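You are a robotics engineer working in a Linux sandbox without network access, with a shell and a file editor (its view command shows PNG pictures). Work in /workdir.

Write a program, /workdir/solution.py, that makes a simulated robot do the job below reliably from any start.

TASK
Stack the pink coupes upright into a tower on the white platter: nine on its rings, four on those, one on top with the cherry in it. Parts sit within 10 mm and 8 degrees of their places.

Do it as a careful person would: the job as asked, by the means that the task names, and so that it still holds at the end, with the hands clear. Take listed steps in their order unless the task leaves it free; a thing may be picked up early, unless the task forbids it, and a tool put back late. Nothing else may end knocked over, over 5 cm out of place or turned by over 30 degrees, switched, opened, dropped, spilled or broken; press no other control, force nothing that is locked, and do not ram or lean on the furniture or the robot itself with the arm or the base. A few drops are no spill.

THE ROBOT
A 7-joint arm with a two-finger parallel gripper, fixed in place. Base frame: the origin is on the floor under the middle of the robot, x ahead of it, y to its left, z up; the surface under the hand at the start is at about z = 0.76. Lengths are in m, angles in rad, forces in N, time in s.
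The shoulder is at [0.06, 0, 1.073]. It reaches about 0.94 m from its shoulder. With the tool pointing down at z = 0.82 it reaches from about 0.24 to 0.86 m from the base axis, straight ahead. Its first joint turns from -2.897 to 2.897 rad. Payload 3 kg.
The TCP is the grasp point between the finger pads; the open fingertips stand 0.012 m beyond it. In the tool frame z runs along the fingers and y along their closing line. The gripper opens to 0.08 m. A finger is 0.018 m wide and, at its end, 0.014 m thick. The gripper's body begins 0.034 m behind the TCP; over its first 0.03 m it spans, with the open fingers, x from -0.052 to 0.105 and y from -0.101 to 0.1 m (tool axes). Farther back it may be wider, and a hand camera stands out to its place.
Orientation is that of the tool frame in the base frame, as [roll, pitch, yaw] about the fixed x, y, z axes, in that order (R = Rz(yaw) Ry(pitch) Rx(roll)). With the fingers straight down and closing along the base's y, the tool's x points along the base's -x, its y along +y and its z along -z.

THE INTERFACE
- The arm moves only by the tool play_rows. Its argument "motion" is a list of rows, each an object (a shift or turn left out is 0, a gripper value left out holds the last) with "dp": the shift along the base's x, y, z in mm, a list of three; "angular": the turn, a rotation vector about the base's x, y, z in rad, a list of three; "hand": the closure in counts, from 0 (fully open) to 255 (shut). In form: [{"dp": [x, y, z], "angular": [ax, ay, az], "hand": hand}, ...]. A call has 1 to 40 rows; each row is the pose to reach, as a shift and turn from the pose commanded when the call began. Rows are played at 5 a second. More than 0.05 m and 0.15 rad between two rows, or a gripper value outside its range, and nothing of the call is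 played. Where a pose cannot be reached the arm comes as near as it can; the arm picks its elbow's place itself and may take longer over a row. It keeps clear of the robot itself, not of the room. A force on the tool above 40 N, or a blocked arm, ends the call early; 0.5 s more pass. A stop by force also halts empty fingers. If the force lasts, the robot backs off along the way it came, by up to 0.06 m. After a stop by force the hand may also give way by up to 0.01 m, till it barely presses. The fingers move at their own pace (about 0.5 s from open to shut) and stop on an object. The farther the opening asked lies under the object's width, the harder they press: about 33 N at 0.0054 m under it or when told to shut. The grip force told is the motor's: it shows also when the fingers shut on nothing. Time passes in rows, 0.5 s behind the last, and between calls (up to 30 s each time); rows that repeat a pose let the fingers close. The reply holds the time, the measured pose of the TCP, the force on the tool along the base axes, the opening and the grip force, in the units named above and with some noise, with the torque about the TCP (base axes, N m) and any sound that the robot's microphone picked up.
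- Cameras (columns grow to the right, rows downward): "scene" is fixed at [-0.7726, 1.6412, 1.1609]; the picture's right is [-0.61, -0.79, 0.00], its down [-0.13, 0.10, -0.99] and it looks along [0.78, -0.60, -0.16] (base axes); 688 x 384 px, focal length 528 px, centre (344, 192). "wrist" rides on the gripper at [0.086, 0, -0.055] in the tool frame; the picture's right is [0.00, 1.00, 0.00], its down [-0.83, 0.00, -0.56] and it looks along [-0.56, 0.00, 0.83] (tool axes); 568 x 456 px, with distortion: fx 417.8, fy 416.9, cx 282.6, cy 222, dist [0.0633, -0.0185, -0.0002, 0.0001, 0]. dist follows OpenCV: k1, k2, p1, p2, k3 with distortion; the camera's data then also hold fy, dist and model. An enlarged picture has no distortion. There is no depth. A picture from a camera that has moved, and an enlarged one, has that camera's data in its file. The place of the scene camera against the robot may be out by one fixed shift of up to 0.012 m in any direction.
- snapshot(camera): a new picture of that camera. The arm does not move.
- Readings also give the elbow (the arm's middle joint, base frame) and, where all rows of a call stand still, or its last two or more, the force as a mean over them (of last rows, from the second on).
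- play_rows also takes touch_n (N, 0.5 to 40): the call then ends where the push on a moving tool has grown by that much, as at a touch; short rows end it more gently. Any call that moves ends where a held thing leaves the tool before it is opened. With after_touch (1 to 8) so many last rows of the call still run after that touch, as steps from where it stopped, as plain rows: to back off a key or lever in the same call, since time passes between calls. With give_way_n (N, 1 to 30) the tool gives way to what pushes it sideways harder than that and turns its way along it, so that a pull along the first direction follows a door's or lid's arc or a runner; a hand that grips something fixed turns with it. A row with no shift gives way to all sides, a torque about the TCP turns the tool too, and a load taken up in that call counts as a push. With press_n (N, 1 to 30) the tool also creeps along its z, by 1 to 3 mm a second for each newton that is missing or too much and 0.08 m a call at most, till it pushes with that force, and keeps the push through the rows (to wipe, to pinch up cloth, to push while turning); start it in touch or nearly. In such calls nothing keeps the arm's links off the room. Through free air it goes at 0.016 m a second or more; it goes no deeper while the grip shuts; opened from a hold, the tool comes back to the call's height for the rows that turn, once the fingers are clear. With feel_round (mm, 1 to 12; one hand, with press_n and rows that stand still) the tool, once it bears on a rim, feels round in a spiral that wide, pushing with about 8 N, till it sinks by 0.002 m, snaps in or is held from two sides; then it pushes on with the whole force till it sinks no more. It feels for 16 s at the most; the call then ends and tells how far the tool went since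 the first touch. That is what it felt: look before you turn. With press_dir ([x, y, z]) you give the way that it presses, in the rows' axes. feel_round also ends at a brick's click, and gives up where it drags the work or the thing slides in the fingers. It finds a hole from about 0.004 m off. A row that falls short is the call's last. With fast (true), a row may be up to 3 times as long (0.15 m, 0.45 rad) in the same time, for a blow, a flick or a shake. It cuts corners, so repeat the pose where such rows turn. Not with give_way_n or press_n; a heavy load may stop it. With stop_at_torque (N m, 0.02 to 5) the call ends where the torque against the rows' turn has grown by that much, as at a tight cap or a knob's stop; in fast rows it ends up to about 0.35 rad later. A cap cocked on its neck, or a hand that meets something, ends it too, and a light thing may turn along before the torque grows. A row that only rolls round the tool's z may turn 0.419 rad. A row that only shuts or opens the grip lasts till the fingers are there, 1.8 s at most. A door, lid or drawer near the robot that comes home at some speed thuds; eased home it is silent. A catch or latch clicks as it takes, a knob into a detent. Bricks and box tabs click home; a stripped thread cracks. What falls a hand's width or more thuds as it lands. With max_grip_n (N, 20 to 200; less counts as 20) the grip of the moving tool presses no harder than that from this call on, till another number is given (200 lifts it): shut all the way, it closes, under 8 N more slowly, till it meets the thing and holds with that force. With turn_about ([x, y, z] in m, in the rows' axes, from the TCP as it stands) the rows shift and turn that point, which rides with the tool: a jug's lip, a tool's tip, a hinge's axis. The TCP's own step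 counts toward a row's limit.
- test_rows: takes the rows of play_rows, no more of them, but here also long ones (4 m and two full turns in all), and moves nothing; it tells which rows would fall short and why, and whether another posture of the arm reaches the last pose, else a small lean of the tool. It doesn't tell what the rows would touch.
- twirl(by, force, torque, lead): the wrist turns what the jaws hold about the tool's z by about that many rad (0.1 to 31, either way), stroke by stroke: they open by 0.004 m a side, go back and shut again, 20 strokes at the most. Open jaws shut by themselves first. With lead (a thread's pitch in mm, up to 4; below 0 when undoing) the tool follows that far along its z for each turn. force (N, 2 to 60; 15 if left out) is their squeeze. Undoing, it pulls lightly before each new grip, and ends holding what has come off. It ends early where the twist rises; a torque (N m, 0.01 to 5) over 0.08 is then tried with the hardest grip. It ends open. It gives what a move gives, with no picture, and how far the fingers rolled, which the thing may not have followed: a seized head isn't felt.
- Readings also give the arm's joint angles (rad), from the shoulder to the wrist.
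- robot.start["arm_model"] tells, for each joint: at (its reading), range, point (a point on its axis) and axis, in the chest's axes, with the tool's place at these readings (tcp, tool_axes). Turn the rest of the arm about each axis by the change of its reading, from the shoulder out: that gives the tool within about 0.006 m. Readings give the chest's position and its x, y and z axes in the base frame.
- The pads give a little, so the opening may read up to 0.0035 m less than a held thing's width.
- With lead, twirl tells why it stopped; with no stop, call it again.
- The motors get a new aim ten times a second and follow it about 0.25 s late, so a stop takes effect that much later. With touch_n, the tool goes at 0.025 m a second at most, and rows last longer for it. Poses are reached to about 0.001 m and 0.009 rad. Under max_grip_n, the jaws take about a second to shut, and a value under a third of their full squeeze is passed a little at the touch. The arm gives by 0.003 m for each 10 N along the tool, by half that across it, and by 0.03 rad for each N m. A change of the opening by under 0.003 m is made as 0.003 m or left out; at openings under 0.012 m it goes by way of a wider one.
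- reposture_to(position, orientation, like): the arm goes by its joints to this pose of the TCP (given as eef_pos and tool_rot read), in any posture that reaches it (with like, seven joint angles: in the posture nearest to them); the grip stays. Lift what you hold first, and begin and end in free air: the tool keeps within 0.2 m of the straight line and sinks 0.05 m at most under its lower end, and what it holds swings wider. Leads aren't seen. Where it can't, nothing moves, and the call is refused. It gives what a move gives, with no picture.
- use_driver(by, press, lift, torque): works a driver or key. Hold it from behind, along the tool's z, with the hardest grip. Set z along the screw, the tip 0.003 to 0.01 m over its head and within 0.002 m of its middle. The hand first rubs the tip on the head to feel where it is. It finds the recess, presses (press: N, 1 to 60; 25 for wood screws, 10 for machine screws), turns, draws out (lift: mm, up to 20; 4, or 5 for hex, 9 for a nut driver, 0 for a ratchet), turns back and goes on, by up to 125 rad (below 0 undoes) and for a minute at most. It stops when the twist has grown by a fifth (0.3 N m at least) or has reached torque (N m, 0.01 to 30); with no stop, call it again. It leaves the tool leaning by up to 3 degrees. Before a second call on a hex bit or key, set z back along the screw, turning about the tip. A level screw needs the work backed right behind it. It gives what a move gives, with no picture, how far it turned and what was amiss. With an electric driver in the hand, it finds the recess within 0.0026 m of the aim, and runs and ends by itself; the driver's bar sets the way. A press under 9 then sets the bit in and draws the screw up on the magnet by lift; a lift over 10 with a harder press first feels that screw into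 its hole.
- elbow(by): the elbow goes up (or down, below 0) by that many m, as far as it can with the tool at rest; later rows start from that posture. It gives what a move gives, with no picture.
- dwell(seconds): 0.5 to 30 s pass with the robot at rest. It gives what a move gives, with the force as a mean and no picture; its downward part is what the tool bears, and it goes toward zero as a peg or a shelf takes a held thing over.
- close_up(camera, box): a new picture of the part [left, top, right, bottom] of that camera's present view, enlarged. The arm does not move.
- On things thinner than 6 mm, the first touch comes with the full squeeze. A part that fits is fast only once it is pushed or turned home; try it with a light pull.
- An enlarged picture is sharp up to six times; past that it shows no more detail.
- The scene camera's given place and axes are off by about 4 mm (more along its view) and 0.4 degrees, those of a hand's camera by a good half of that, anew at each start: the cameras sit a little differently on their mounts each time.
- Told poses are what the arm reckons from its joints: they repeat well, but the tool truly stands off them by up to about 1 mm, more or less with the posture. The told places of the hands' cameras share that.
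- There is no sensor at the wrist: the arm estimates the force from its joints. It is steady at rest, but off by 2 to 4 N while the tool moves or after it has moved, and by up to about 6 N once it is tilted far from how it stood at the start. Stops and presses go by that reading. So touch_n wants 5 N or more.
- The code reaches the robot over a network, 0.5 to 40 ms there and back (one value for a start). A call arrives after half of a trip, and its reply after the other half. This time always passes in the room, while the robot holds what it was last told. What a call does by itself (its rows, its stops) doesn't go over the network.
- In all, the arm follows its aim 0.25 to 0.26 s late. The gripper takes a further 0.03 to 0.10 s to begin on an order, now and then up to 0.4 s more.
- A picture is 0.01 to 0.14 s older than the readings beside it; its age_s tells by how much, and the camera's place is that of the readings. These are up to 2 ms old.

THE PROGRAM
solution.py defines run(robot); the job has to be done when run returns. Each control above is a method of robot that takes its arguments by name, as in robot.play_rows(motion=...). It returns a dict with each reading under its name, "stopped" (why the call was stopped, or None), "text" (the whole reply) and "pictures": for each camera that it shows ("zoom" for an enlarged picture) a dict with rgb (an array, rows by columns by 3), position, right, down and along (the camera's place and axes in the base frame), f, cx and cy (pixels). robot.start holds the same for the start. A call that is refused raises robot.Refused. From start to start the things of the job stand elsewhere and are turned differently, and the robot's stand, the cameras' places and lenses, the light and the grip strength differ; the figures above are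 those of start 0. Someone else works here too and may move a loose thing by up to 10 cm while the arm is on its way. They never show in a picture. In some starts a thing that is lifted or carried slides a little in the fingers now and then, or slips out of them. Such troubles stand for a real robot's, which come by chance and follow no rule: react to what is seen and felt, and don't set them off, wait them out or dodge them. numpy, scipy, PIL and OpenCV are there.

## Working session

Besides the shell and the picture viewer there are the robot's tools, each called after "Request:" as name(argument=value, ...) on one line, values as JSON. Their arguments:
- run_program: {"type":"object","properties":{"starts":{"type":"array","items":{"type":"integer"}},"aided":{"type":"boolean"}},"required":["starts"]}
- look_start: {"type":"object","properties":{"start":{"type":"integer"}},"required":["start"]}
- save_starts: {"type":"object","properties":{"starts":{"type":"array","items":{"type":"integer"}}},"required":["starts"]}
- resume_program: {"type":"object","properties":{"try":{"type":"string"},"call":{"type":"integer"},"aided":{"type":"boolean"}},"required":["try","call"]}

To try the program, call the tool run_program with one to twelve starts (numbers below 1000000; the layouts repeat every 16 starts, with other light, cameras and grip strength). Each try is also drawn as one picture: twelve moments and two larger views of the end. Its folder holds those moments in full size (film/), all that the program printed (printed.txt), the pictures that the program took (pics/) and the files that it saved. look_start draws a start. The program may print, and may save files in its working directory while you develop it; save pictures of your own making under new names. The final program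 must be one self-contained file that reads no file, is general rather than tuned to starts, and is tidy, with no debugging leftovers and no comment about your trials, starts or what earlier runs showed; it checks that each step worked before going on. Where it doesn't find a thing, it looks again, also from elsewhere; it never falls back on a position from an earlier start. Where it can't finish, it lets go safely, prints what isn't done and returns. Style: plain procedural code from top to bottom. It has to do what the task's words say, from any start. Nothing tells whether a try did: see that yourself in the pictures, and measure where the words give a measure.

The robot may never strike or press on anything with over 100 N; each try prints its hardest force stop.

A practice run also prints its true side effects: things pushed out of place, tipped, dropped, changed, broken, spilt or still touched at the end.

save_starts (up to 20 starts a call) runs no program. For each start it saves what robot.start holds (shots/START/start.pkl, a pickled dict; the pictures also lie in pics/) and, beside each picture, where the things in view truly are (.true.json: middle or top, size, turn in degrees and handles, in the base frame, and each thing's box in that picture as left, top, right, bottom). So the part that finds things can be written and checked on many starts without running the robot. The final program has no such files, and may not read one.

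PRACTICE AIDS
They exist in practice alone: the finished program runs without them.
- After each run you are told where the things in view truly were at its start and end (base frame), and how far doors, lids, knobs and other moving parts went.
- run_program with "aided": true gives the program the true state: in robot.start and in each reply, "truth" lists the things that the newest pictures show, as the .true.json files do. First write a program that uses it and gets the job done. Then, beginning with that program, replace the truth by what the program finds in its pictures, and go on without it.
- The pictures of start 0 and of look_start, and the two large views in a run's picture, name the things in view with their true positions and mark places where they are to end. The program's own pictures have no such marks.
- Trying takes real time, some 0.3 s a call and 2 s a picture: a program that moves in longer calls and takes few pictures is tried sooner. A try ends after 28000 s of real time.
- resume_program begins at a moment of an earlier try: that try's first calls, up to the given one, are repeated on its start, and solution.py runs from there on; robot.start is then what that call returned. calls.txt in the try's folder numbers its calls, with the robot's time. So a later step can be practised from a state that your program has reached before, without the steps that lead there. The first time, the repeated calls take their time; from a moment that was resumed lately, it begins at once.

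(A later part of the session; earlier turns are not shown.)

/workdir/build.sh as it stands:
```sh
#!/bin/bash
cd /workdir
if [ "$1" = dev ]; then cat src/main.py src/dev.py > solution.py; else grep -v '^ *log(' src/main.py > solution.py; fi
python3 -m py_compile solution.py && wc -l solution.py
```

```bash
cd /workdir && sed -n 800,1135p src/main.py; cat src/dev.py; cat tmp/sum.sh
```

```text
def coupe_at(job, spot, lean):
    """The place of the coupe that stands on or beside this spot of the tower, or None."""
    for side in (0, 0.6, -0.6):
        view = look_at_coupe(job, spot, job['face'] + side, lean)
        for guess in [spot] + [place for place in standing_coupes(view, spot[2] - BAND_HEIGHT) if apart(place, spot) < 0.04]:
            found, _, share = fit_band(view, guess, 3)
            if share > 0.6 and abs(found[2] - spot[2]) < 0.006:
                return found
    return None


def settle_coupe(job, index):
    """Checks the coupe on this spot and sets it right if need be. If it is not there, the spot counts as empty."""
    spot = job['spots'][index]
    lean = plan_grip(job, spot, spot)[2]
    for _ in range(3):
        found = coupe_at(job, spot, min(lean, 0.2))
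        if found is None:
            del job['placed'][index]
            return
        log('placed', index, (found - spot) * 1000, 1)
        job['placed'][index] = found
        if apart(found, spot) < 0.005:
            return
        carry_coupe(job, found, job['face'], lean, spot)
    raise RuntimeError('a coupe does not stay on its place in the tower')


def stack_coupe(job, index):
    """One attempt to fill this spot of the tower."""
    if abs(job['reading']['joint angles'][2]) > 0.9:
        log('STRAIGHTEN')
        straighten_arm(job, azimuth(job['platter']))
    spot = job['spots'][index]
    coupe, face, lean = choose_coupe(job, spot)
    job['tried'].append(coupe)
    job['loose'] = [other for other in job['loose'] if other is not coupe]
    note_coupes(job, look_at_coupe(job, coupe, face, lean))
    if not any(apart(other, coupe) < 0.02 for other in job['loose']):
        return
    coupe = min(job['loose'], key=lambda other: apart(other, coupe))
    _, face, lean = plan_grip(job, coupe, spot)
    if carry_coupe(job, coupe, face, lean, spot):
        job['placed'][index] = spot
        settle_coupe(job, index)


# ---------------------------------------------------------------- a coupe that has fallen over

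def measure_lying(job, bowl):
    """Looks at a pink patch from three sides: (middle of the bowl, axis) if it is a lying coupe, else None."""
    views = []
    for side in (-0.8, 0, 0.8):
        face = azimuth(bowl) + side
        go_to(job, bowl + 0.22 * UP - 0.07 * heading(face), face, 0.0)
        views.append(look(job))
        note_coupes(job, views[-1])
    fits = [fit_lying(views, place) for place in loose_bowls(job, views)[:4] if apart(place, bowl) < 0.1]
    log('lying', fits)
    for bowl, axis, pink in sorted(fits, key=lambda fit: -fit[2].sum()):
        if pink.min() > 0.03 and pink.sum() > 0.25:
            return bowl, axis
    return None


def stem_room(job, place, face, lean, roll=0.0):
    """The gap that a grip on a lying coupe leaves to the standing ones; none if the wrist cannot turn so far."""
    if abs(face_at(place, face) - azimuth(place) - np.pi / 4) > 2.7:
        return 0.0
    return clearance(place, face, lean, STEM_OPENING, standing(job), roll)


def plan_stem_grip(job, stem, axis, attempt):
    """(face, lean, roll) of a grip on this stem that has room and is within reach, or None. Each attempt prefers another."""
    plans = []
    best_turn, best_roll = np.pi * attempt, (0, 0.4, -0.4)[attempt % 3]
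    clear_of_bowl = np.radians([(0, 0), (0, -10), (0, 10), (0, 20), (180, 0), (180, -10), (180, -20)])
    for (turn, lean), roll in product(clear_of_bowl, np.radians([0, -12, 12, -24, 24])):
        face = direction_of(axis) + turn
        if stem_room(job, stem, face, lean, roll) > 0.003:
            fault = max(0, -reach_margin(stem, face, lean, roll)) + 0.01 * np.hypot(2 * lean, roll - best_roll)
            plans.append((fault - 0.003 * np.cos(turn - best_turn), face, lean, roll))
    return min(plans)[1:] if plans else None


def lay_on_tray(job, bowl, axis, beds, attempt):
    """Takes a lying coupe by its stem and lays it on the roomiest bed: (place of bowl, direction of rim). False if not."""
    stem = bowl + (STEM_HEIGHT - BOWL_HEIGHT) * axis
    angles = plan_stem_grip(job, stem, axis, attempt)
    if angles is None or not beds:
        return False
    face, lean, roll = angles
    poses = [(at_height(place + (STEM_HEIGHT - BOWL_HEIGHT) * heading(rim_to), job['floor'] + BOWL_RADIUS),
              face - direction_of(axis) + rim_to, lean) for place, rim_to in beds]
    bed = max(poses, key=lambda pose: min(stem_room(job, *pose), reach_margin(*pose) + 0.025))
    log('bed', bed, stem_room(job, *bed))
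    if stem_room(job, *bed) < 0.003:
        return False
    fingers = tool_axes(*angles)[:, 2]
    set_opening(job, STEM_OPENING)
    if not go_to(job, stem - 0.064 * fingers, *angles) or not move(job, stem - 0.004 * fingers, *angles, step=0.004, touch_n=7):
        return False
    set_opening(job, 0)
    log('stem', job['reading']['gripper_width'], job['reading']['grasp_force'], np.degrees(angles))
    if not 0.002 < job['reading']['gripper_width'] < 0.014:
        back_off(job, STEM_OPENING)
        return False
    job['home'] = (tool_pose(job)[0], face, lean, STEM_OPENING, roll)
    if set_down(job, *bed, STEM_OPENING):
        return True
    put_back(job)
    return False


def stand_up(job, bowl, axis, face_then):
    """Takes a lying coupe slantwise by its bowl, tips it upright and stands it where it lay."""
    face, lean = direction_of(axis), -SLANT
    band = bowl + (BAND_HEIGHT - BOWL_HEIGHT) * axis
    place = grip_place(band, face, lean)
    set_opening(job, 0.08)
    if not go_to(job, place - 0.06 * tool_axes(face, lean)[:, 2], face, lean):
        return
    if move(job, place, face, lean, step=0.004, touch_n=7):
        set_opening(job, 0)
    if not holding_coupe(job):
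        back_off(job, 0.08)
        return
    place, axes = tool_pose(job)
    job['home'] = (place, face, lean, 0.08)
    held = {'middle': (band - place) @ axes, 'axis': axis @ axes}
    spot = at_height(bowl, job['floor'] + BAND_HEIGHT)
    if set_down(job, *pose_for(held, spot, face_then), COUPE_OPENING):
        job['loose'] = [spot]
    else:
        log('NOT STOOD UP')
        put_back(job)


def free_tray(job, in_the_way):
    """The middle of the emptied tray that lies farthest from these things."""
    vacated = np.array(job['vacated'])
    left = np.cross(job['away'], vacated - job['platter'][:3])[:, 2] > 0
    middles = [vacated[side].mean(0) for side in (left, ~left) if side.any()]
    return max(middles, key=lambda middle: apart(in_the_way, middle).min())


def right_coupe(job, views, attempt):
    """One attempt to stand a fallen coupe upright on an emptied tray."""
    bowls = loose_bowls(job, views)
    lying = next(filter(None, (measure_lying(job, bowl) for bowl in bowls[:5])), None)
    if lying is None or not job['vacated']:
        raise RuntimeError('no further coupe was found')
    tray = free_tray(job, [job['platter'][:3]] + [bowl for bowl in bowls if apart(bowl, lying[0]) > 0.09]
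                     + [cherry for view in views for cherry in loose_cherries(job, view)])
    # The wrist has more play to the side than outwards, so the hand slants as far sideways as its reach allows.
    aside = next((turn for turn in np.radians([60, 45, 30]) if reach_margin(tray + 0.11 * UP, azimuth(tray) + turn, SLANT) > 0), 0.3)
    rim_to = azimuth(tray) + np.pi - aside
    if lay_on_tray(job, *lying, [(tray, rim_to)], attempt):
        lying = measure_lying(job, at_height(tray, lying[0][2]))
        if lying is not None and apart(lying[0], tray) < 0.06 and lying[1] @ heading(rim_to) > 0.85:
            stand_up(job, *lying, azimuth(tray) + aside)
    straighten_arm(job, azimuth(job['platter']))


def clear_platter(job):
    """After a mishap near the platter: checks the tower's top layer, and lays aside a coupe that lies in the way."""
    beds = [(place, direction_of(place - other)) for place, other in product(job['vacated'], repeat=2)
            if 0.06 < apart(place, other) < 0.14]
    top = max((coupe[2] for coupe in job['placed'].values()), default=0)
    for index in [index for index, coupe in job['placed'].items() if coupe[2] > top - LAYER / 2]:
        settle_coupe(job, index)
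    for attempt in range(3):
        lying = measure_lying(job, job['mishap'])
        if lying is None or not near_platter(job, lying[0], 0.2):
            job['mishap'] = None
            return
        job['mishap'] = lying[0]
        lay_on_tray(job, *lying, beds, attempt)


def build_tower(job):
    rightings = 0
    for _ in range(70):
        if job['mishap'] is not None:
            clear_platter(job)
        empty = [index for index in range(len(job['spots'])) if index not in job['placed']]
        if not empty:
            return
        if not job['loose']:
            views = survey(job)
        if job['loose']:
            stack_coupe(job, empty[0])
        elif rightings < 8:
            right_coupe(job, views, rightings)
            rightings += 1
        else:
            raise RuntimeError('a fallen coupe could not be stood up')
    raise RuntimeError('too many attempts failed')


# ---------------------------------------------------------------- cherry

def find_cherry(job):
    """Looks for the cherry till two close views agree on its place: (place, view)."""
    for radius, turn in [(0.3, turn) for turn in (-0.4, 0.4, 0.8, 0, -0.8)] + [(0.48, turn) for turn in np.arange(-1.2, 1.3, 0.4)]:
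        for cherry in loose_cherries(job, look_out(job, azimuth(job['platter']) + turn, radius))[:3]:
            for _ in range(4):
                place, face = cherry + 0.09 * UP, azimuth(cherry)
                if reach_margin(place, face, 0.0) < -0.02 or clearance(place, face, 0.0, 0.08, list(job['placed'].values())) < 0.005:
                    break
                view = look_from(job, place, face, 0.0)
                seen = sorted(loose_cherries(job, view), key=lambda other: apart(other, cherry))
                if not seen:
                    break
                moved, cherry = apart(seen[0], cherry), seen[0]
                if moved < 0.002:
                    return cherry, view
    raise RuntimeError('the cherry was not found')


def preset_opening(job, opening):
    """Sets the empty fingers to about this opening, and leaves the order so wide that they will not squeeze."""
    for wider, more in product((0.005, 0.0043, 0.006, 0.0036), (0, 0.0004, -0.0003)):
        set_opening(job, opening + wider)
        set_opening(job, opening + more)
        if abs(job['reading']['gripper_width'] - opening) < 0.00055:
            break
    set_opening(job, job['reading']['gripper_width'] + 0.0009)


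def centre_over_cherry(job, cherry):
    """Shifts the hand till the cherry lies midway between the fingers. False if the cherry has gone."""
    for _ in range(6):
        view = look(job)
        seen = [place for place in cherries(view, cherry[2]) if apart(place, cherry) < 0.005]
        if not seen:
            return False
        place, axes = tool_pose(job)
        along, across = (seen[0] - place) @ axes[:, 0], sideways(view, seen[0]) - np.median(job['midline'])
        log('centre', along * 1000, across * 1000)
        if abs(along) < 0.0015 and abs(across) < 0.0005:
            break
        move(job, place + along * axes[:, 0] + across * axes[:, 1])
    return abs(across) < 0.0012


def holding_cherry(job):
    place = tool_pose(job)[0] - (CHERRY_DEPTH + FINGERTIP) / 2 * UP
    return any(apart(seen, place) < 0.009 for seen in cherries(look(job), place[2]))


def take_cherry(job, cherry, view, attempt):
    """Slides the fingers down over the cherry, clear of the tray's lip: shutting them on it would dent it."""
    room = room_on_tray(view, cherry)
    place = cherry + CHERRY_DEPTH * UP
    tips = hand_outline(CHERRY_OPENING)
    tips = tips[tips[:, 2] == FINGERTIP]

    def merit(turn):
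        face = azimuth(cherry) + turn
        gap = clearance(place, face, 0.0, CHERRY_OPENING, list(job['placed'].values()))
        return min(room(place + tips @ tool_axes(face, 0.0).T).min(), gap, 0.02) - 0.001 * abs(turn)

    face = azimuth(cherry) + sorted(np.radians(np.arange(-90, 91, 15)), key=merit, reverse=True)[attempt % 3]
    log('cherry face', np.degrees(face - azimuth(cherry)), merit(face - azimuth(cherry)))
    preset_opening(job, CHERRY_OPENING - 0.0003 * min(attempt, 3))
    if not (move(job, place + 0.05 * UP, face, 0.0, step=0.01) and move(job, place + 0.017 * UP, face, 0.0, step=0.004, touch_n=7)):
        return False
    if not centre_over_cherry(job, cherry):
        return False
    above = tool_pose(job)[0]
    move(job, at_height(above, place[2]), step=0.0013, touch_n=8)
    job['home'] = (tool_pose(job)[0], face, 0.0, CHERRY_RELEASE)
    if move(job, above, step=0.003) and holding_cherry(job):
        return True
    move(job, job['home'][0] + 0.004 * UP, step=0.003, touch_n=6)
    back_off(job, CHERRY_RELEASE)
    return False


def cherry_in_coupe(job, coupe):
    """Whether a dark red patch lies at the bottom of this coupe's bowl."""
    view = look_from(job, coupe + 0.09 * UP, azimuth(coupe), 0.0)
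    rest = coupe - 0.0155 * UP
    towards = (view['at'] - rest) / np.linalg.norm(view['at'] - rest)
    inside, around = (project(view, np.vstack([circle(rest, radius, towards) for radius in radii]))
                      for radii in ((0.002, 0.004, 0.006), (0.015, 0.018)))
    darkness = np.nanmedian(sample(view['green'], inside)) / np.nanmedian(sample(view['green'], around))
    log('in coupe', darkness, np.nanmedian(sample(view['red'], inside)))
    return darkness < 0.77 and np.nanmedian(sample(view['red'], inside)) > 0.35


def add_cherry(job):
    top = job['placed'][len(job['spots']) - 1]
    # The fingers cannot open inside the bowl, so their tips stay just over the rim.
    release = top + (RIM_OVER_BAND + FINGERTIP + 0.0035) * UP
    for attempt in range(8):
        straighten_arm(job, azimuth(top))
        if not take_cherry(job, *find_cherry(job), attempt):
            log('CHERRY NOT TAKEN')
            continue
        if travel(job, release + 0.02 * UP, azimuth(top), 0.0, hang=0.02):
            move(job, release, step=0.003, touch_n=6)
            back_off(job, CHERRY_RELEASE)
        elif holding_cherry(job):
            put_back(job)
        job['home'] = None
        if cherry_in_coupe(job, top):
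            return
        log('CHERRY LOST')
    raise RuntimeError('the cherry could not be brought into the top coupe')


# ---------------------------------------------------------------- the job

def run(robot):
    job = {'robot': robot, 'reading': robot.start, 'mount': np.zeros(6), 'floor': FLOOR,
           'loose': [], 'placed': {}, 'tried': [], 'vacated': [], 'home': None, 'mishap': None, 'midline': []}
    try:
        find_platter(job)
        build_tower(job)
        add_cherry(job)
        print('The tower stands, with the cherry in the top coupe.')
    except (RuntimeError, robot.Refused) as trouble:
        print(f'Not done: {trouble}. {len(job["placed"])} of 14 coupes are stacked, and the cherry is not in the top one.')
    with suppress(robot.Refused):
        if job['home'] is not None:
            put_back(job)
        direction = azimuth(tool_pose(job)[0])
        travel(job, lookout(direction), direction, 0.0)


# ======== development logger (not in the final program)
import pickle as _pk, sys as _sys, traceback as _tb
_L = []; _T = []; _last = {}
def log(*a):
    with np.printoptions(precision=3, suppress=True, linewidth=200):
        _T.append('## ' + ' '.join(str(round(x, 4) if isinstance(x, float) else x) for x in a))
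def _where():
    f = _sys._getframe(2); names = []
    while f and len(names) < 4:
        if f.f_code.co_name not in ('move', 'look', 'call', 'run', '_run', 'build_tower', '<listcomp>', '<module>'): names.append(f.f_code.co_name)
        if f.f_code.co_name == 'run': break
        f = f.f_back
    return '<'.join(names[:3])
class _Proxy:
    def __init__(s, r): s.r = r; s.start = r.start; s.Refused = r.Refused; s.n = 0
    def __getattr__(s, name):
        def call(**k):
            w = _where(); s.n += 1
            r = getattr(s.r, name)(**k)
            if r['pictures']:
                _L.append(dict(tag=w, n=s.n, pic=list(r['pictures'].values())[0], truth=r.get('truth'), r=dict(_last), mount=_J.get('job', {}).get('mount')))
                _T.append(f'{s.n} pic {len(_L)-1} {w}')
            elif 'eef_pos' in r:
                _last.update({a: b for a, b in r.items() if a not in ('pictures', 'truth', 'text')})
                heard = [l for l in r['text'].split('\n') if l.startswith('heard')]
                _T.append(f"{s.n} {w} t{r['time']} p{r['eef_pos']} F{r['contact_force']} w{r['gripper_width']} g{r['grasp_force']} q{np.round(r['joint angles'], 2).tolist()} {'STOP ' + r['stopped'][:90] if r['stopped'] else ''} {heard or ''}")
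            else: _T.append(f"{s.n} {w} {name} {r['text'][:200]}")
            return r
        return call
_J = {}
_look = look
def look(job):
    _J['job'] = job
    return _look(job)
_run = run
def run(robot):
    try: _run(_Proxy(robot))
    finally:
        open('log.txt', 'w').write('\n'.join(_T) + '\n')
        for l in _L: l['pic'] = {a: b for a, b in l['pic'].items() if a != 'rgb'}
        _pk.dump(_L, open('log.pkl', 'wb'))
        _pk.dump({a: b for a, b in _J.get('job', {}).items() if a not in ('robot', 'reading')}, open('job.pkl', 'wb'))
#!/bin/bash
# usage: sum.sh 017
for d in /workdir/runs/$1_start*; do echo "== $(basename $d) straighten $(grep -c STRAIGHTEN $d/log.txt) maxerr $(grep '## placed' $d/log.txt | python3 -c "
import sys,re,numpy as np
E=[[float(x) for x in re.search(r'\[(.*)\]',l).group(1).split()] for l in sys.stdin]
print(np.abs(E).max(0) if E else '')")"; grep "^## \|STOP" $d/log.txt | grep -v "## placed\|STRAIGHTEN\|## centre\|## held\|## lying" | sed -E 's/ q\[[^]]*\]//' | cut -c1-170 | head -${2:-10}; done
```

```bash
cd /workdir && cp src/main.py src/main_v6.py && ./build.sh dev
```

```text
1174 solution.py
```

Request:
run_program(starts=[112,113,114,115,116,117,118,119,120,121,122,123], aided=false)

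```text
start 112: the program ran to its end; ended at 640 s after 378 calls; force stops 0; side effects: none; picture: runs/028_start112/film.png
truly, at the start (base frame, m): white platter middle [0.432, 0.55, 0.767], turned -44.0 degrees; pink coupe glass middle [0.0, 0.771, 0.807], turned -45.0 degrees; pink coupe glass middle [0.062, 0.709, 0.807], turned -45.0 degrees; pink coupe glass middle [0.124, 0.646, 0.807], turned -45.0 degrees; pink coupe glass middle [0.197, 0.588, 0.807], turned 160.0 degrees; pink coupe glass middle [0.133, 0.798, 0.807], turned -79.0 degrees; pink coupe glass middle [0.192, 0.714, 0.807], turned -45.0 degrees; pink coupe glass middle [0.268, 0.657, 0.807], turned 148.0 degrees; pink coupe glass middle [0.533, 0.24, 0.807], turned -46.0 degrees; pink coupe glass middle [0.594, 0.176, 0.807], turned -46.0 degrees; pink coupe glass middle [0.654, 0.112, 0.807], turned -46.0 degrees; pink coupe glass middle [0.542, 0.37, 0.807], turned -46.0 degrees; pink coupe glass middle [0.602, 0.306, 0.807], turned -46.0 degrees; pink coupe glass middle [0.663, 0.242, 0.807], turned -46.0 degrees; pink coupe glass middle [0.724, 0.179, 0.807], turned -46.0 degrees; cocktail cherry middle [0.493, 0.292, 0.775], turned 50.0 degrees
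truly, at the end (base frame, m): white platter middle [0.432, 0.55, 0.767], turned -44.0 degrees; pink coupe glass middle [0.386, 0.55, 0.892], turned -49.0 degrees; pink coupe glass middle [0.432, 0.598, 0.892], turned -44.0 degrees; pink coupe glass middle [0.339, 0.55, 0.807], turned -39.0 degrees; pink coupe glass middle [0.478, 0.599, 0.807], turned 174.0 degrees; pink coupe glass middle [0.433, 0.504, 0.892], turned -73.0 degrees; pink coupe glass middle [0.479, 0.552, 0.892], turned -34.0 degrees; pink coupe glass middle [0.434, 0.456, 0.807], turned 167.0 degrees; pink coupe glass middle [0.431, 0.645, 0.807], turned 38.0 degrees; pink coupe glass middle [0.432, 0.55, 0.976], turned 27.0 degrees; pink coupe glass middle [0.385, 0.598, 0.807], turned 34.0 degrees; pink coupe glass middle [0.526, 0.552, 0.807], turned 37.0 degrees; pink coupe glass middle [0.431, 0.552, 0.807], turned 35.0 degrees; pink coupe glass middle [0.481, 0.506, 0.807], turned 38.0 degrees; pink coupe glass middle [0.386, 0.504, 0.807], turned 29.0 degrees; cocktail cherry middle [0.432, 0.551, 1.0], turned 71.0 degrees
A coupe slipped out of the fingers.
The tower stands, with the cherry in the top coupe.

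start 113: the program ran to its end; ended at 619 s after 368 calls; force stops 0; side effects: none; picture: runs/028_start113/film.png
truly, at the start (base frame, m): white platter middle [0.562, 0.124, 0.767], turned -91.0 degrees; pink coupe glass middle [0.391, 0.589, 0.807], turned -93.0 degrees; pink coupe glass middle [0.386, 0.501, 0.807], turned -93.0 degrees; pink coupe glass middle [0.381, 0.414, 0.807], turned -93.0 degrees; pink coupe glass middle [0.377, 0.326, 0.807], turned -93.0 degrees; pink coupe glass middle [0.496, 0.535, 0.807], turned 140.0 degrees; pink coupe glass middle [0.474, 0.443, 0.807], turned -17.0 degrees; pink coupe glass middle [0.472, 0.321, 0.807], turned -93.0 degrees; pink coupe glass middle [0.387, -0.156, 0.807], turned -90.0 degrees; pink coupe glass middle [0.387, -0.244, 0.807], turned -90.0 degrees; pink coupe glass middle [0.387, -0.332, 0.807], turned -90.0 degrees; pink coupe glass middle [0.483, -0.068, 0.807], turned -90.0 degrees; pink coupe glass middle [0.483, -0.156, 0.807], turned -90.0 degrees; pink coupe glass middle [0.483, -0.244, 0.807], turned -90.0 degrees; pink coupe glass middle [0.483, -0.332, 0.807], turned -90.0 degrees; cocktail cherry middle [0.376, -0.046, 0.775], turned 18.0 degrees
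truly, at the end (base frame, m): white platter middle [0.562, 0.124, 0.767], turned -91.0 degrees; pink coupe glass middle [0.529, 0.092, 0.892], turned -110.0 degrees; pink coupe glass middle [0.595, 0.092, 0.892], turned -106.0 degrees; pink coupe glass middle [0.496, 0.059, 0.807], turned -101.0 degrees; pink coupe glass middle [0.562, 0.124, 0.807], turned -94.0 degrees; pink coupe glass middle [0.561, 0.123, 0.976], turned 134.0 degrees; pink coupe glass middle [0.53, 0.158, 0.892], turned -20.0 degrees; pink coupe glass middle [0.497, 0.125, 0.807], turned -87.0 degrees; pink coupe glass middle [0.631, 0.189, 0.807], turned -10.0 degrees; pink coupe glass middle [0.631, 0.124, 0.807], turned -9.0 degrees; pink coupe glass middle [0.498, 0.19, 0.807], turned 0.0 degrees; pink coupe glass middle [0.564, 0.191, 0.807], turned -11.0 degrees; pink coupe glass middle [0.629, 0.058, 0.807], turned -11.0 degrees; pink coupe glass middle [0.563, 0.058, 0.807], turned -11.0 degrees; pink coupe glass middle [0.597, 0.158, 0.892], turned -8.0 degrees; cocktail cherry middle [0.563, 0.124, 1.0], turned 133.0 degrees
The tower stands, with the cherry in the top coupe.

start 114: the program ran to its end; ended at 628 s after 379 calls; force stops 0; side effects: none; picture: runs/028_start114/film.png
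truly, at the start (base frame, m): white platter middle [0.425, 0.541, 0.767], turned -40.0 degrees; pink coupe glass middle [-0.004, 0.763, 0.807], turned -45.0 degrees; pink coupe glass middle [0.121, 0.753, 0.807], turned 133.0 degrees; pink coupe glass middle [0.121, 0.639, 0.807], turned -45.0 degrees; pink coupe glass middle [0.183, 0.576, 0.807], turned -45.0 degrees; pink coupe glass middle [0.079, 0.839, 0.807], turned 136.0 degrees; pink coupe glass middle [0.189, 0.706, 0.807], turned -45.0 degrees; pink coupe glass middle [0.251, 0.644, 0.807], turned -45.0 degrees; pink coupe glass middle [0.525, 0.234, 0.807], turned -45.0 degrees; pink coupe glass middle [0.588, 0.172, 0.807], turned -45.0 degrees; pink coupe glass middle [0.65, 0.11, 0.807], turned -45.0 degrees; pink coupe glass middle [0.531, 0.364, 0.807], turned -45.0 degrees; pink coupe glass middle [0.593, 0.302, 0.807], turned -45.0 degrees; pink coupe glass middle [0.655, 0.24, 0.807], turned -45.0 degrees; pink coupe glass middle [0.718, 0.177, 0.807], turned -45.0 degrees; cocktail cherry middle [0.476, 0.313, 0.775], turned 55.0 degrees
truly, at the end (base frame, m): white platter middle [0.425, 0.541, 0.767], turned -40.0 degrees; pink coupe glass middle [0.377, 0.538, 0.892], turned -44.0 degrees; pink coupe glass middle [0.424, 0.543, 0.976], turned 141.0 degrees; pink coupe glass middle [0.475, 0.499, 0.807], turned -35.0 degrees; pink coupe glass middle [0.373, 0.585, 0.807], turned -33.0 degrees; pink coupe glass middle [0.429, 0.495, 0.892], turned 153.0 degrees; pink coupe glass middle [0.471, 0.545, 0.892], turned -49.0 degrees; pink coupe glass middle [0.433, 0.448, 0.807], turned -28.0 degrees; pink coupe glass middle [0.416, 0.634, 0.807], turned 44.0 degrees; pink coupe glass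 middle [0.467, 0.593, 0.807], turned 42.0 degrees; pink coupe glass middle [0.426, 0.542, 0.807], turned 39.0 degrees; pink coupe glass middle [0.518, 0.549, 0.807], turned 43.0 degrees; pink coupe glass middle [0.332, 0.531, 0.807], turned 41.0 degrees; pink coupe glass middle [0.382, 0.49, 0.807], turned 38.0 degrees; pink coupe glass middle [0.42, 0.588, 0.892], turned 35.0 degrees; cocktail cherry middle [0.425, 0.543, 1.0], turned 59.0 degrees
A coupe slipped out of the fingers.
The tower stands, with the cherry in the top coupe.

start 115: the program ran to its end; ended at 620 s after 366 calls; force stops 0; side effects: none; picture: runs/028_start115/film.png
truly, at the start (base frame, m): white platter middle [0.51, 0.561, 0.767], turned -41.0 degrees; pink coupe glass middle [0.069, 0.768, 0.807], turned -45.0 degrees; pink coupe glass middle [0.132, 0.706, 0.807], turned -45.0 degrees; pink coupe glass middle [0.195, 0.644, 0.807], turned -45.0 degrees; pink coupe glass middle [0.257, 0.582, 0.807], turned -45.0 degrees; pink coupe glass middle [0.147, 0.833, 0.807], turned -65.0 degrees; pink coupe glass middle [0.262, 0.712, 0.807], turned -45.0 degrees; pink coupe glass middle [0.325, 0.65, 0.807], turned -45.0 degrees; pink coupe glass middle [0.598, 0.236, 0.807], turned -44.0 degrees; pink coupe glass middle [0.662, 0.176, 0.807], turned -44.0 degrees; pink coupe glass middle [0.726, 0.115, 0.807], turned -44.0 degrees; pink coupe glass middle [0.581, 0.358, 0.807], turned -6.0 degrees; pink coupe glass middle [0.665, 0.306, 0.807], turned -44.0 degrees; pink coupe glass middle [0.728, 0.245, 0.807], turned -44.0 degrees; pink coupe glass middle [0.792, 0.184, 0.807], turned -44.0 degrees; cocktail cherry middle [0.535, 0.297, 0.776], turned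 -44.0 degrees
truly, at the end (base frame, m): white platter middle [0.51, 0.561, 0.767], turned -41.0 degrees; pink coupe glass middle [0.512, 0.517, 0.892], turned -40.0 degrees; pink coupe glass middle [0.516, 0.469, 0.807], turned -36.0 degrees; pink coupe glass middle [0.51, 0.563, 0.807], turned -35.0 degrees; pink coupe glass middle [0.554, 0.612, 0.807], turned -32.0 degrees; pink coupe glass middle [0.51, 0.562, 0.976], turned -56.0 degrees; pink coupe glass middle [0.557, 0.565, 0.892], turned -25.0 degrees; pink coupe glass middle [0.467, 0.513, 0.807], turned -34.0 degrees; pink coupe glass middle [0.505, 0.656, 0.807], turned 42.0 degrees; pink coupe glass middle [0.461, 0.607, 0.807], turned 38.0 degrees; pink coupe glass middle [0.417, 0.557, 0.807], turned 40.0 degrees; pink coupe glass middle [0.603, 0.568, 0.807], turned 53.0 degrees; pink coupe glass middle [0.56, 0.519, 0.807], turned 38.0 degrees; pink coupe glass middle [0.507, 0.609, 0.892], turned 40.0 degrees; pink coupe glass middle [0.463, 0.56, 0.892], turned 35.0 degrees
The tower stands, with the cherry in the top coupe.

start 116: the program ran to its end; ended at 615 s after 370 calls; force stops 0; side effects: none; picture: runs/028_start116/film.png
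truly, at the start (base frame, m): white platter middle [0.559, -0.304, 0.767], turned -135.0 degrees; pink coupe glass middle [0.764, 0.142, 0.807], turned -138.0 degrees; pink coupe glass middle [0.698, 0.083, 0.807], turned -138.0 degrees; pink coupe glass middle [0.633, 0.024, 0.807], turned -138.0 degrees; pink coupe glass middle [0.567, -0.034, 0.807], turned -138.0 degrees; pink coupe glass middle [0.819, 0.062, 0.807], turned 169.0 degrees; pink coupe glass middle [0.696, -0.047, 0.807], turned -138.0 degrees; pink coupe glass middle [0.631, -0.106, 0.807], turned -138.0 degrees; pink coupe glass middle [0.234, -0.384, 0.807], turned -135.0 degrees; pink coupe glass middle [0.172, -0.446, 0.807], turned -135.0 degrees; pink coupe glass middle [0.11, -0.508, 0.807], turned -135.0 degrees; pink coupe glass middle [0.342, -0.366, 0.807], turned 158.0 degrees; pink coupe glass middle [0.302, -0.452, 0.807], turned -135.0 degrees; pink coupe glass middle [0.24, -0.514, 0.807], turned -135.0 degrees; pink coupe glass middle [0.177, -0.576, 0.807], turned -135.0 degrees; cocktail cherry middle [0.296, -0.322, 0.776], turned -135.0 degrees
truly, at the end (base frame, m): white platter middle [0.558, -0.304, 0.767], turned -135.0 degrees; pink coupe glass middle [0.513, -0.305, 0.892], turned -150.0 degrees; pink coupe glass middle [0.56, -0.258, 0.892], turned -145.0 degrees; pink coupe glass middle [0.512, -0.258, 0.807], turned -140.0 degrees; pink coupe glass middle [0.559, -0.398, 0.807], turned -135.0 degrees; pink coupe glass middle [0.559, -0.305, 0.976], turned 165.0 degrees; pink coupe glass middle [0.558, -0.351, 0.892], turned -134.0 degrees; pink coupe glass middle [0.466, -0.304, 0.807], turned -129.0 degrees; pink coupe glass middle [0.654, -0.303, 0.807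], turned -55.0 degrees; pink coupe glass middle [0.606, -0.257, 0.807], turned -126.0 degrees; pink coupe glass middle [0.558, -0.304, 0.807], turned -50.0 degrees; pink coupe glass middle [0.605, -0.351, 0.807], turned -149.0 degrees; pink coupe glass middle [0.561, -0.211, 0.807], turned -53.0 degrees; pink coupe glass middle [0.513, -0.35, 0.807], turned -55.0 degrees; pink coupe glass middle [0.606, -0.304, 0.892], turned -56.0 degrees; cocktail cherry middle [0.559, -0.305, 1.0], turned -113.0 degrees
The tower stands, with the cherry in the top coupe.

start 117: the program ran to its end; ended at 622 s after 376 calls; force stops 0; side effects: none; picture: runs/028_start117/film.png
truly, at the start (base frame, m): white platter middle [0.368, 0.553, 0.767], turned -47.0 degrees; pink coupe glass middle [-0.074, 0.763, 0.807], turned -45.0 degrees; pink coupe glass middle [-0.012, 0.701, 0.807], turned -45.0 degrees; pink coupe glass middle [0.05, 0.639, 0.807], turned -45.0 degrees; pink coupe glass middle [0.127, 0.573, 0.807], turned -98.0 degrees; pink coupe glass middle [0.056, 0.769, 0.807], turned -45.0 degrees; pink coupe glass middle [0.118, 0.706, 0.807], turned -45.0 degrees; pink coupe glass middle [0.19, 0.654, 0.807], turned -105.0 degrees; pink coupe glass middle [0.455, 0.234, 0.807], turned -45.0 degrees; pink coupe glass middle [0.517, 0.172, 0.807], turned -45.0 degrees; pink coupe glass middle [0.579, 0.11, 0.807], turned -45.0 degrees; pink coupe glass middle [0.448, 0.353, 0.807], turned -170.0 degrees; pink coupe glass middle [0.523, 0.302, 0.807], turned -45.0 degrees; pink coupe glass middle [0.585, 0.24, 0.807], turned -45.0 degrees; pink coupe glass middle [0.647, 0.177, 0.807], turned -45.0 degrees; cocktail cherry middle [0.392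, 0.296, 0.776], turned -45.0 degrees
truly, at the end (base frame, m): white platter middle [0.369, 0.552, 0.767], turned -47.0 degrees; pink coupe glass middle [0.369, 0.555, 0.976], turned -53.0 degrees; pink coupe glass middle [0.416, 0.552, 0.892], turned -53.0 degrees; pink coupe glass middle [0.365, 0.461, 0.807], turned -48.0 degrees; pink coupe glass middle [0.275, 0.557, 0.807], turned -93.0 degrees; pink coupe glass middle [0.368, 0.507, 0.892], turned -47.0 degrees; pink coupe glass middle [0.322, 0.555, 0.892], turned -42.0 degrees; pink coupe glass middle [0.371, 0.6, 0.892], turned -106.0 degrees; pink coupe glass middle [0.371, 0.647, 0.807], turned 33.0 degrees; pink coupe glass middle [0.417, 0.6, 0.807], turned 32.0 degrees; pink coupe glass middle [0.461, 0.552, 0.807], turned 31.0 degrees; pink coupe glass middle [0.322, 0.603, 0.807], turned -104.0 degrees; pink coupe glass middle [0.368, 0.555, 0.807], turned 35.0 degrees; pink coupe glass middle [0.414, 0.506, 0.807], turned 34.0 degrees; pink coupe glass middle [0.321, 0.509, 0.807], turned 27.0 degrees; cocktail cherry middle [0.371, 0.555, 1.0], turned -26.0 degrees
The tower stands, with the cherry in the top coupe.

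start 118: the program ran to its end; ended at 623 s after 363 calls; force stops 0; side effects: none; picture: runs/028_start118/film.png
truly, at the start (base frame, m): white platter middle [0.339, 0.453, 0.767], turned -45.0 degrees; pink coupe glass middle [-0.109, 0.658, 0.807], turned -48.0 degrees; pink coupe glass middle [-0.067, 0.582, 0.807], turned -153.0 degrees; pink coupe glass middle [0.01, 0.528, 0.807], turned -48.0 degrees; pink coupe glass middle [0.07, 0.463, 0.807], turned -48.0 degrees; pink coupe glass middle [-0.042, 0.703, 0.807], turned 48.0 degrees; pink coupe glass middle [0.066, 0.6, 0.807], turned 91.0 degrees; pink coupe glass middle [0.14, 0.528, 0.807], turned -48.0 degrees; pink coupe glass middle [0.423, 0.13, 0.807], turned -47.0 degrees; pink coupe glass middle [0.483, 0.066, 0.807], turned -47.0 degrees; pink coupe glass middle [0.543, 0.002, 0.807], turned -47.0 degrees; pink coupe glass middle [0.432, 0.26, 0.807], turned -47.0 degrees; pink coupe glass middle [0.492, 0.196, 0.807], turned -47.0 degrees; pink coupe glass middle [0.553, 0.132, 0.807], turned -47.0 degrees; pink coupe glass middle [0.613, 0.068, 0.807], turned -47.0 degrees; cocktail cherry middle [0.344, 0.2, 0.775], turned -53.0 degrees
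truly, at the end (base frame, m): white platter middle [0.341, 0.452, 0.767], turned -45.0 degrees; pink coupe glass middle [0.34, 0.407, 0.892], turned -38.0 degrees; pink coupe glass middle [0.386, 0.454, 0.892], turned -165.0 degrees; pink coupe glass middle [0.293, 0.407, 0.807], turned -53.0 degrees; pink coupe glass middle [0.433, 0.453, 0.807], turned -46.0 degrees; pink coupe glass middle [0.341, 0.453, 0.976], turned 41.0 degrees; pink coupe glass middle [0.292, 0.454, 0.892], turned 91.0 degrees; pink coupe glass middle [0.34, 0.36, 0.807], turned -40.0 degrees; pink coupe glass middle [0.339, 0.547, 0.807], turned 34.0 degrees; pink coupe glass middle [0.386, 0.501, 0.807], turned 34.0 degrees; pink coupe glass middle [0.246, 0.454, 0.807], turned 43.0 degrees; pink coupe glass middle [0.293, 0.5, 0.807], turned 39.0 degrees; pink coupe glass middle [0.338, 0.454, 0.807], turned 34.0 degrees; pink coupe glass middle [0.385, 0.407, 0.807], turned 33.0 degrees; pink coupe glass middle [0.339, 0.5, 0.892], turned 37.0 degrees; cocktail cherry middle [0.341, 0.454, 1.0], turned 45.0 degrees
The tower stands, with the cherry in the top coupe.

start 119: the program ran to its end; ended at 629 s after 383 calls; force stops 0; side effects: none; picture: runs/028_start119/film.png
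truly, at the start (base frame, m): white platter middle [0.37, 0.497, 0.767], turned -45.0 degrees; pink coupe glass middle [-0.074, 0.692, 0.807], turned -45.0 degrees; pink coupe glass middle [-0.012, 0.63, 0.807], turned -45.0 degrees; pink coupe glass middle [0.05, 0.568, 0.807], turned -45.0 degrees; pink coupe glass middle [0.112, 0.506, 0.807], turned -45.0 degrees; pink coupe glass middle [0.066, 0.716, 0.807], turned 140.0 degrees; pink coupe glass middle [0.118, 0.636, 0.807], turned -45.0 degrees; pink coupe glass middle [0.18, 0.573, 0.807], turned -45.0 degrees; pink coupe glass middle [0.462, 0.175, 0.807], turned -45.0 degrees; pink coupe glass middle [0.525, 0.113, 0.807], turned -45.0 degrees; pink coupe glass middle [0.587, 0.051, 0.807], turned -45.0 degrees; pink coupe glass middle [0.467, 0.305, 0.807], turned -45.0 degrees; pink coupe glass middle [0.529, 0.243, 0.807], turned -45.0 degrees; pink coupe glass middle [0.592, 0.181, 0.807], turned -45.0 degrees; pink coupe glass middle [0.655, 0.119, 0.807], turned -45.0 degrees; cocktail cherry middle [0.399, 0.236, 0.776], turned -45.0 degrees
truly, at the end (base frame, m): white platter middle [0.37, 0.496, 0.767], turned -45.0 degrees; pink coupe glass middle [0.323, 0.498, 0.892], turned -56.0 degrees; pink coupe glass middle [0.37, 0.544, 0.892], turned -52.0 degrees; pink coupe glass middle [0.324, 0.451, 0.807], turned -46.0 degrees; pink coupe glass middle [0.325, 0.543, 0.807], turned -39.0 degrees; pink coupe glass middle [0.37, 0.451, 0.892], turned 140.0 degrees; pink coupe glass middle [0.417, 0.497, 0.892], turned -40.0 degrees; pink coupe glass middle [0.369, 0.497, 0.976], turned -32.0 degrees; pink coupe glass middle [0.371, 0.591, 0.807], turned 37.0 degrees; pink coupe glass middle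 [0.417, 0.544, 0.807], turned 37.0 degrees; pink coupe glass middle [0.277, 0.499, 0.807], turned 40.0 degrees; pink coupe glass middle [0.463, 0.496, 0.807], turned 33.0 degrees; pink coupe glass middle [0.371, 0.498, 0.807], turned 33.0 degrees; pink coupe glass middle [0.417, 0.45, 0.807], turned 36.0 degrees; pink coupe glass middle [0.37, 0.404, 0.807], turned 34.0 degrees; cocktail cherry middle [0.37, 0.496, 1.0], turned -24.0 degrees
The tower stands, with the cherry in the top coupe.

start 120: the program ran to its end; ended at 624 s after 374 calls; force stops 0; side effects: none; picture: runs/028_start120/film.png
truly, at the start (base frame, m): white platter middle [0.323, 0.44, 0.767], turned -47.0 degrees; pink coupe glass middle [-0.105, 0.659, 0.807], turned -44.0 degrees; pink coupe glass middle [-0.042, 0.598, 0.807], turned -44.0 degrees; pink coupe glass middle [0.022, 0.537, 0.807], turned -44.0 degrees; pink coupe glass middle [0.085, 0.475, 0.807], turned -44.0 degrees; pink coupe glass middle [0.025, 0.667, 0.807], turned -44.0 degrees; pink coupe glass middle [0.088, 0.606, 0.807], turned -44.0 degrees; pink coupe glass middle [0.152, 0.544, 0.807], turned -44.0 degrees; pink coupe glass middle [0.423, 0.134, 0.807], turned -44.0 degrees; pink coupe glass middle [0.486, 0.072, 0.807], turned -44.0 degrees; pink coupe glass middle [0.549, 0.011, 0.807], turned -44.0 degrees; pink coupe glass middle [0.427, 0.264, 0.807], turned -44.0 degrees; pink coupe glass middle [0.49, 0.202, 0.807], turned -44.0 degrees; pink coupe glass middle [0.553, 0.141, 0.807], turned -44.0 degrees; pink coupe glass middle [0.616, 0.079, 0.807], turned -44.0 degrees; cocktail cherry middle [0.367, 0.23, 0.775], turned -1.0 degrees
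truly, at the end (base frame, m): white platter middle [0.323, 0.44, 0.767], turned -47.0 degrees; pink coupe glass middle [0.322, 0.439, 0.976], turned -60.0 degrees; pink coupe glass middle [0.276, 0.441, 0.892], turned -56.0 degrees; pink coupe glass middle [0.275, 0.395, 0.807], turned -50.0 degrees; pink coupe glass middle [0.323, 0.44, 0.807], turned -44.0 degrees; pink coupe glass middle [0.322, 0.394, 0.892], turned -48.0 degrees; pink coupe glass middle [0.369, 0.44, 0.892], turned -44.0 degrees; pink coupe glass middle [0.319, 0.347, 0.807], turned -36.0 degrees; pink coupe glass middle [0.326, 0.534, 0.807], turned 33.0 degrees; pink coupe glass middle [0.37, 0.486, 0.807], turned 35.0 degrees; pink coupe glass middle [0.23, 0.445, 0.807], turned 42.0 degrees; pink coupe glass middle [0.276, 0.489, 0.807], turned 33.0 degrees; pink coupe glass middle [0.416, 0.438, 0.807], turned 34.0 degrees; pink coupe glass middle [0.368, 0.393, 0.807], turned 33.0 degrees; pink coupe glass middle [0.324, 0.488, 0.892], turned 37.0 degrees; cocktail cherry middle [0.323, 0.44, 1.0], turned -69.0 degrees
The tower stands, with the cherry in the top coupe.

start 121: the program ran to its end; ended at 611 s after 364 calls; force stops 0; side effects: none; picture: runs/028_start121/film.png
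truly, at the start (base frame, m): white platter middle [0.516, 0.559, 0.767], turned -45.0 degrees; pink coupe glass middle [0.072, 0.764, 0.807], turned -41.0 degrees; pink coupe glass middle [0.138, 0.706, 0.807], turned -41.0 degrees; pink coupe glass middle [0.204, 0.647, 0.807], turned -41.0 degrees; pink coupe glass middle [0.27, 0.589, 0.807], turned -41.0 degrees; pink coupe glass middle [0.196, 0.789, 0.807], turned 50.0 degrees; pink coupe glass middle [0.267, 0.719, 0.807], turned -41.0 degrees; pink coupe glass middle [0.333, 0.661, 0.807], turned -41.0 degrees; pink coupe glass middle [0.588, 0.231, 0.807], turned 53.0 degrees; pink coupe glass middle [0.654, 0.156, 0.807], turned -41.0 degrees; pink coupe glass middle [0.72, 0.098, 0.807], turned -41.0 degrees; pink coupe glass middle [0.586, 0.344, 0.807], turned -41.0 degrees; pink coupe glass middle [0.652, 0.286, 0.807], turned -41.0 degrees; pink coupe glass middle [0.718, 0.228, 0.807], turned -41.0 degrees; pink coupe glass middle [0.784, 0.17, 0.807], turned -41.0 degrees; cocktail cherry middle [0.55, 0.293, 0.775], turned 101.0 degrees
truly, at the end (base frame, m): white platter middle [0.517, 0.558, 0.767], turned -45.0 degrees; pink coupe glass middle [0.517, 0.513, 0.892], turned -41.0 degrees; pink coupe glass middle [0.516, 0.465, 0.807], turned -35.0 degrees; pink coupe glass middle [0.423, 0.561, 0.807], turned -34.0 degrees; pink coupe glass middle [0.469, 0.607, 0.807], turned -37.0 degrees; pink coupe glass middle [0.516, 0.56, 0.976], turned 59.0 degrees; pink coupe glass middle [0.47, 0.56, 0.892], turned -25.0 degrees; pink coupe glass middle [0.516, 0.607, 0.892], turned -34.0 degrees; pink coupe glass middle [0.516, 0.652, 0.807], turned 120.0 degrees; pink coupe glass middle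 [0.563, 0.607, 0.807], turned 34.0 degrees; pink coupe glass middle [0.564, 0.514, 0.807], turned 40.0 degrees; pink coupe glass middle [0.61, 0.56, 0.807], turned 35.0 degrees; pink coupe glass middle [0.516, 0.56, 0.807], turned 38.0 degrees; pink coupe glass middle [0.47, 0.513, 0.807], turned 34.0 degrees; pink coupe glass middle [0.564, 0.561, 0.892], turned 36.0 degrees
The tower stands, with the cherry in the top coupe.

start 122: the program ran to its end; ended at 610 s after 365 calls; force stops 0; side effects: none; picture: runs/028_start122/film.png
truly, at the start (base frame, m): white platter middle [0.36, 0.5, 0.767], turned -45.0 degrees; pink coupe glass middle [-0.084, 0.708, 0.807], turned -45.0 degrees; pink coupe glass middle [-0.022, 0.645, 0.807], turned -45.0 degrees; pink coupe glass middle [0.04, 0.583, 0.807], turned -45.0 degrees; pink coupe glass middle [0.112, 0.507, 0.807], turned 67.0 degrees; pink coupe glass middle [0.059, 0.725, 0.807], turned -17.0 degrees; pink coupe glass middle [0.108, 0.65, 0.807], turned -45.0 degrees; pink coupe glass middle [0.191, 0.588, 0.807], turned 37.0 degrees; pink coupe glass middle [0.454, 0.157, 0.807], turned -49.0 degrees; pink coupe glass middle [0.511, 0.09, 0.807], turned -49.0 degrees; pink coupe glass middle [0.569, 0.024, 0.807], turned -49.0 degrees; pink coupe glass middle [0.484, 0.293, 0.807], turned -58.0 degrees; pink coupe glass middle [0.526, 0.22, 0.807], turned -49.0 degrees; pink coupe glass middle [0.584, 0.153, 0.807], turned -49.0 degrees; pink coupe glass middle [0.642, 0.087, 0.807], turned -49.0 degrees; cocktail cherry middle [0.411, 0.237, 0.775], turned -112.0 degrees
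truly, at the end (base frame, m): white platter middle [0.36, 0.5, 0.767], turned -45.0 degrees; pink coupe glass middle [0.36, 0.455, 0.892], turned -56.0 degrees; pink coupe glass middle [0.406, 0.501, 0.892], turned -52.0 degrees; pink coupe glass middle [0.313, 0.455, 0.807], turned -47.0 degrees; pink coupe glass middle [0.453, 0.5, 0.807], turned 73.0 degrees; pink coupe glass middle [0.359, 0.5, 0.976], turned -16.0 degrees; pink coupe glass middle [0.313, 0.5, 0.892], turned -41.0 degrees; pink coupe glass middle [0.359, 0.548, 0.892], turned 50.0 degrees; pink coupe glass middle [0.359, 0.595, 0.807], turned 35.0 degrees; pink coupe glass middle [0.407, 0.549, 0.807], turned 35.0 degrees; pink coupe glass middle [0.314, 0.549, 0.807], turned 39.0 degrees; pink coupe glass middle [0.266, 0.5, 0.807], turned -3.0 degrees; pink coupe glass middle [0.359, 0.503, 0.807], turned 51.0 degrees; pink coupe glass middle [0.407, 0.455, 0.807], turned 35.0 degrees; pink coupe glass middle [0.36, 0.409, 0.807], turned 33.0 degrees; cocktail cherry middle [0.359, 0.5, 1.0], turned -87.0 degrees
The tower stands, with the cherry in the top coupe.

start 123: the program ran to its end; ended at 601 s after 362 calls; force stops 0; side effects: none; picture: runs/028_start123/film.png
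truly, at the start (base frame, m): white platter middle [0.328, 0.588, 0.767], turned -48.0 degrees; pink coupe glass middle [-0.11, 0.798, 0.807], turned -45.0 degrees; pink coupe glass middle [-0.047, 0.736, 0.807], turned -45.0 degrees; pink coupe glass middle [0.015, 0.674, 0.807], turned -45.0 degrees; pink coupe glass middle [0.077, 0.612, 0.807], turned -45.0 degrees; pink coupe glass middle [0.021, 0.804, 0.807], turned -45.0 degrees; pink coupe glass middle [0.083, 0.742, 0.807], turned -45.0 degrees; pink coupe glass middle [0.145, 0.68, 0.807], turned -45.0 degrees; pink coupe glass middle [0.408, 0.281, 0.807], turned -114.0 degrees; pink coupe glass middle [0.486, 0.211, 0.807], turned -44.0 degrees; pink coupe glass middle [0.55, 0.15, 0.807], turned -44.0 degrees; pink coupe glass middle [0.425, 0.402, 0.807], turned -44.0 degrees; pink coupe glass middle [0.489, 0.341, 0.807], turned -44.0 degrees; pink coupe glass middle [0.552, 0.28, 0.807], turned -44.0 degrees; pink coupe glass middle [0.616, 0.219, 0.807], turned -44.0 degrees; cocktail cherry middle [0.359, 0.332, 0.776], turned -44.0 degrees
truly, at the end (base frame, m): white platter middle [0.328, 0.588, 0.767], turned -48.0 degrees; pink coupe glass middle [0.328, 0.588, 0.976], turned -59.0 degrees; pink coupe glass middle [0.282, 0.591, 0.892], turned -56.0 degrees; pink coupe glass middle [0.323, 0.495, 0.807], turned -52.0 degrees; pink coupe glass middle [0.279, 0.544, 0.807], turned -47.0 degrees; pink coupe glass middle [0.325, 0.542, 0.892], turned -50.0 degrees; pink coupe glass middle [0.375, 0.586, 0.892], turned -47.0 degrees; pink coupe glass middle [0.331, 0.635, 0.892], turned -41.0 degrees; pink coupe glass middle [0.333, 0.683, 0.807], turned -66.0 degrees; pink coupe glass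 middle [0.377, 0.633, 0.807], turned 33.0 degrees; pink coupe glass middle [0.283, 0.638, 0.807], turned 26.0 degrees; pink coupe glass middle [0.421, 0.584, 0.807], turned -34.0 degrees; pink coupe glass middle [0.328, 0.589, 0.807], turned 35.0 degrees; pink coupe glass middle [0.235, 0.594, 0.807], turned 34.0 degrees; pink coupe glass middle [0.372, 0.54, 0.807], turned 22.0 degrees; cocktail cherry middle [0.328, 0.589, 1.0], turned -28.0 degrees
The tower stands, with the cherry in the top coupe.
```

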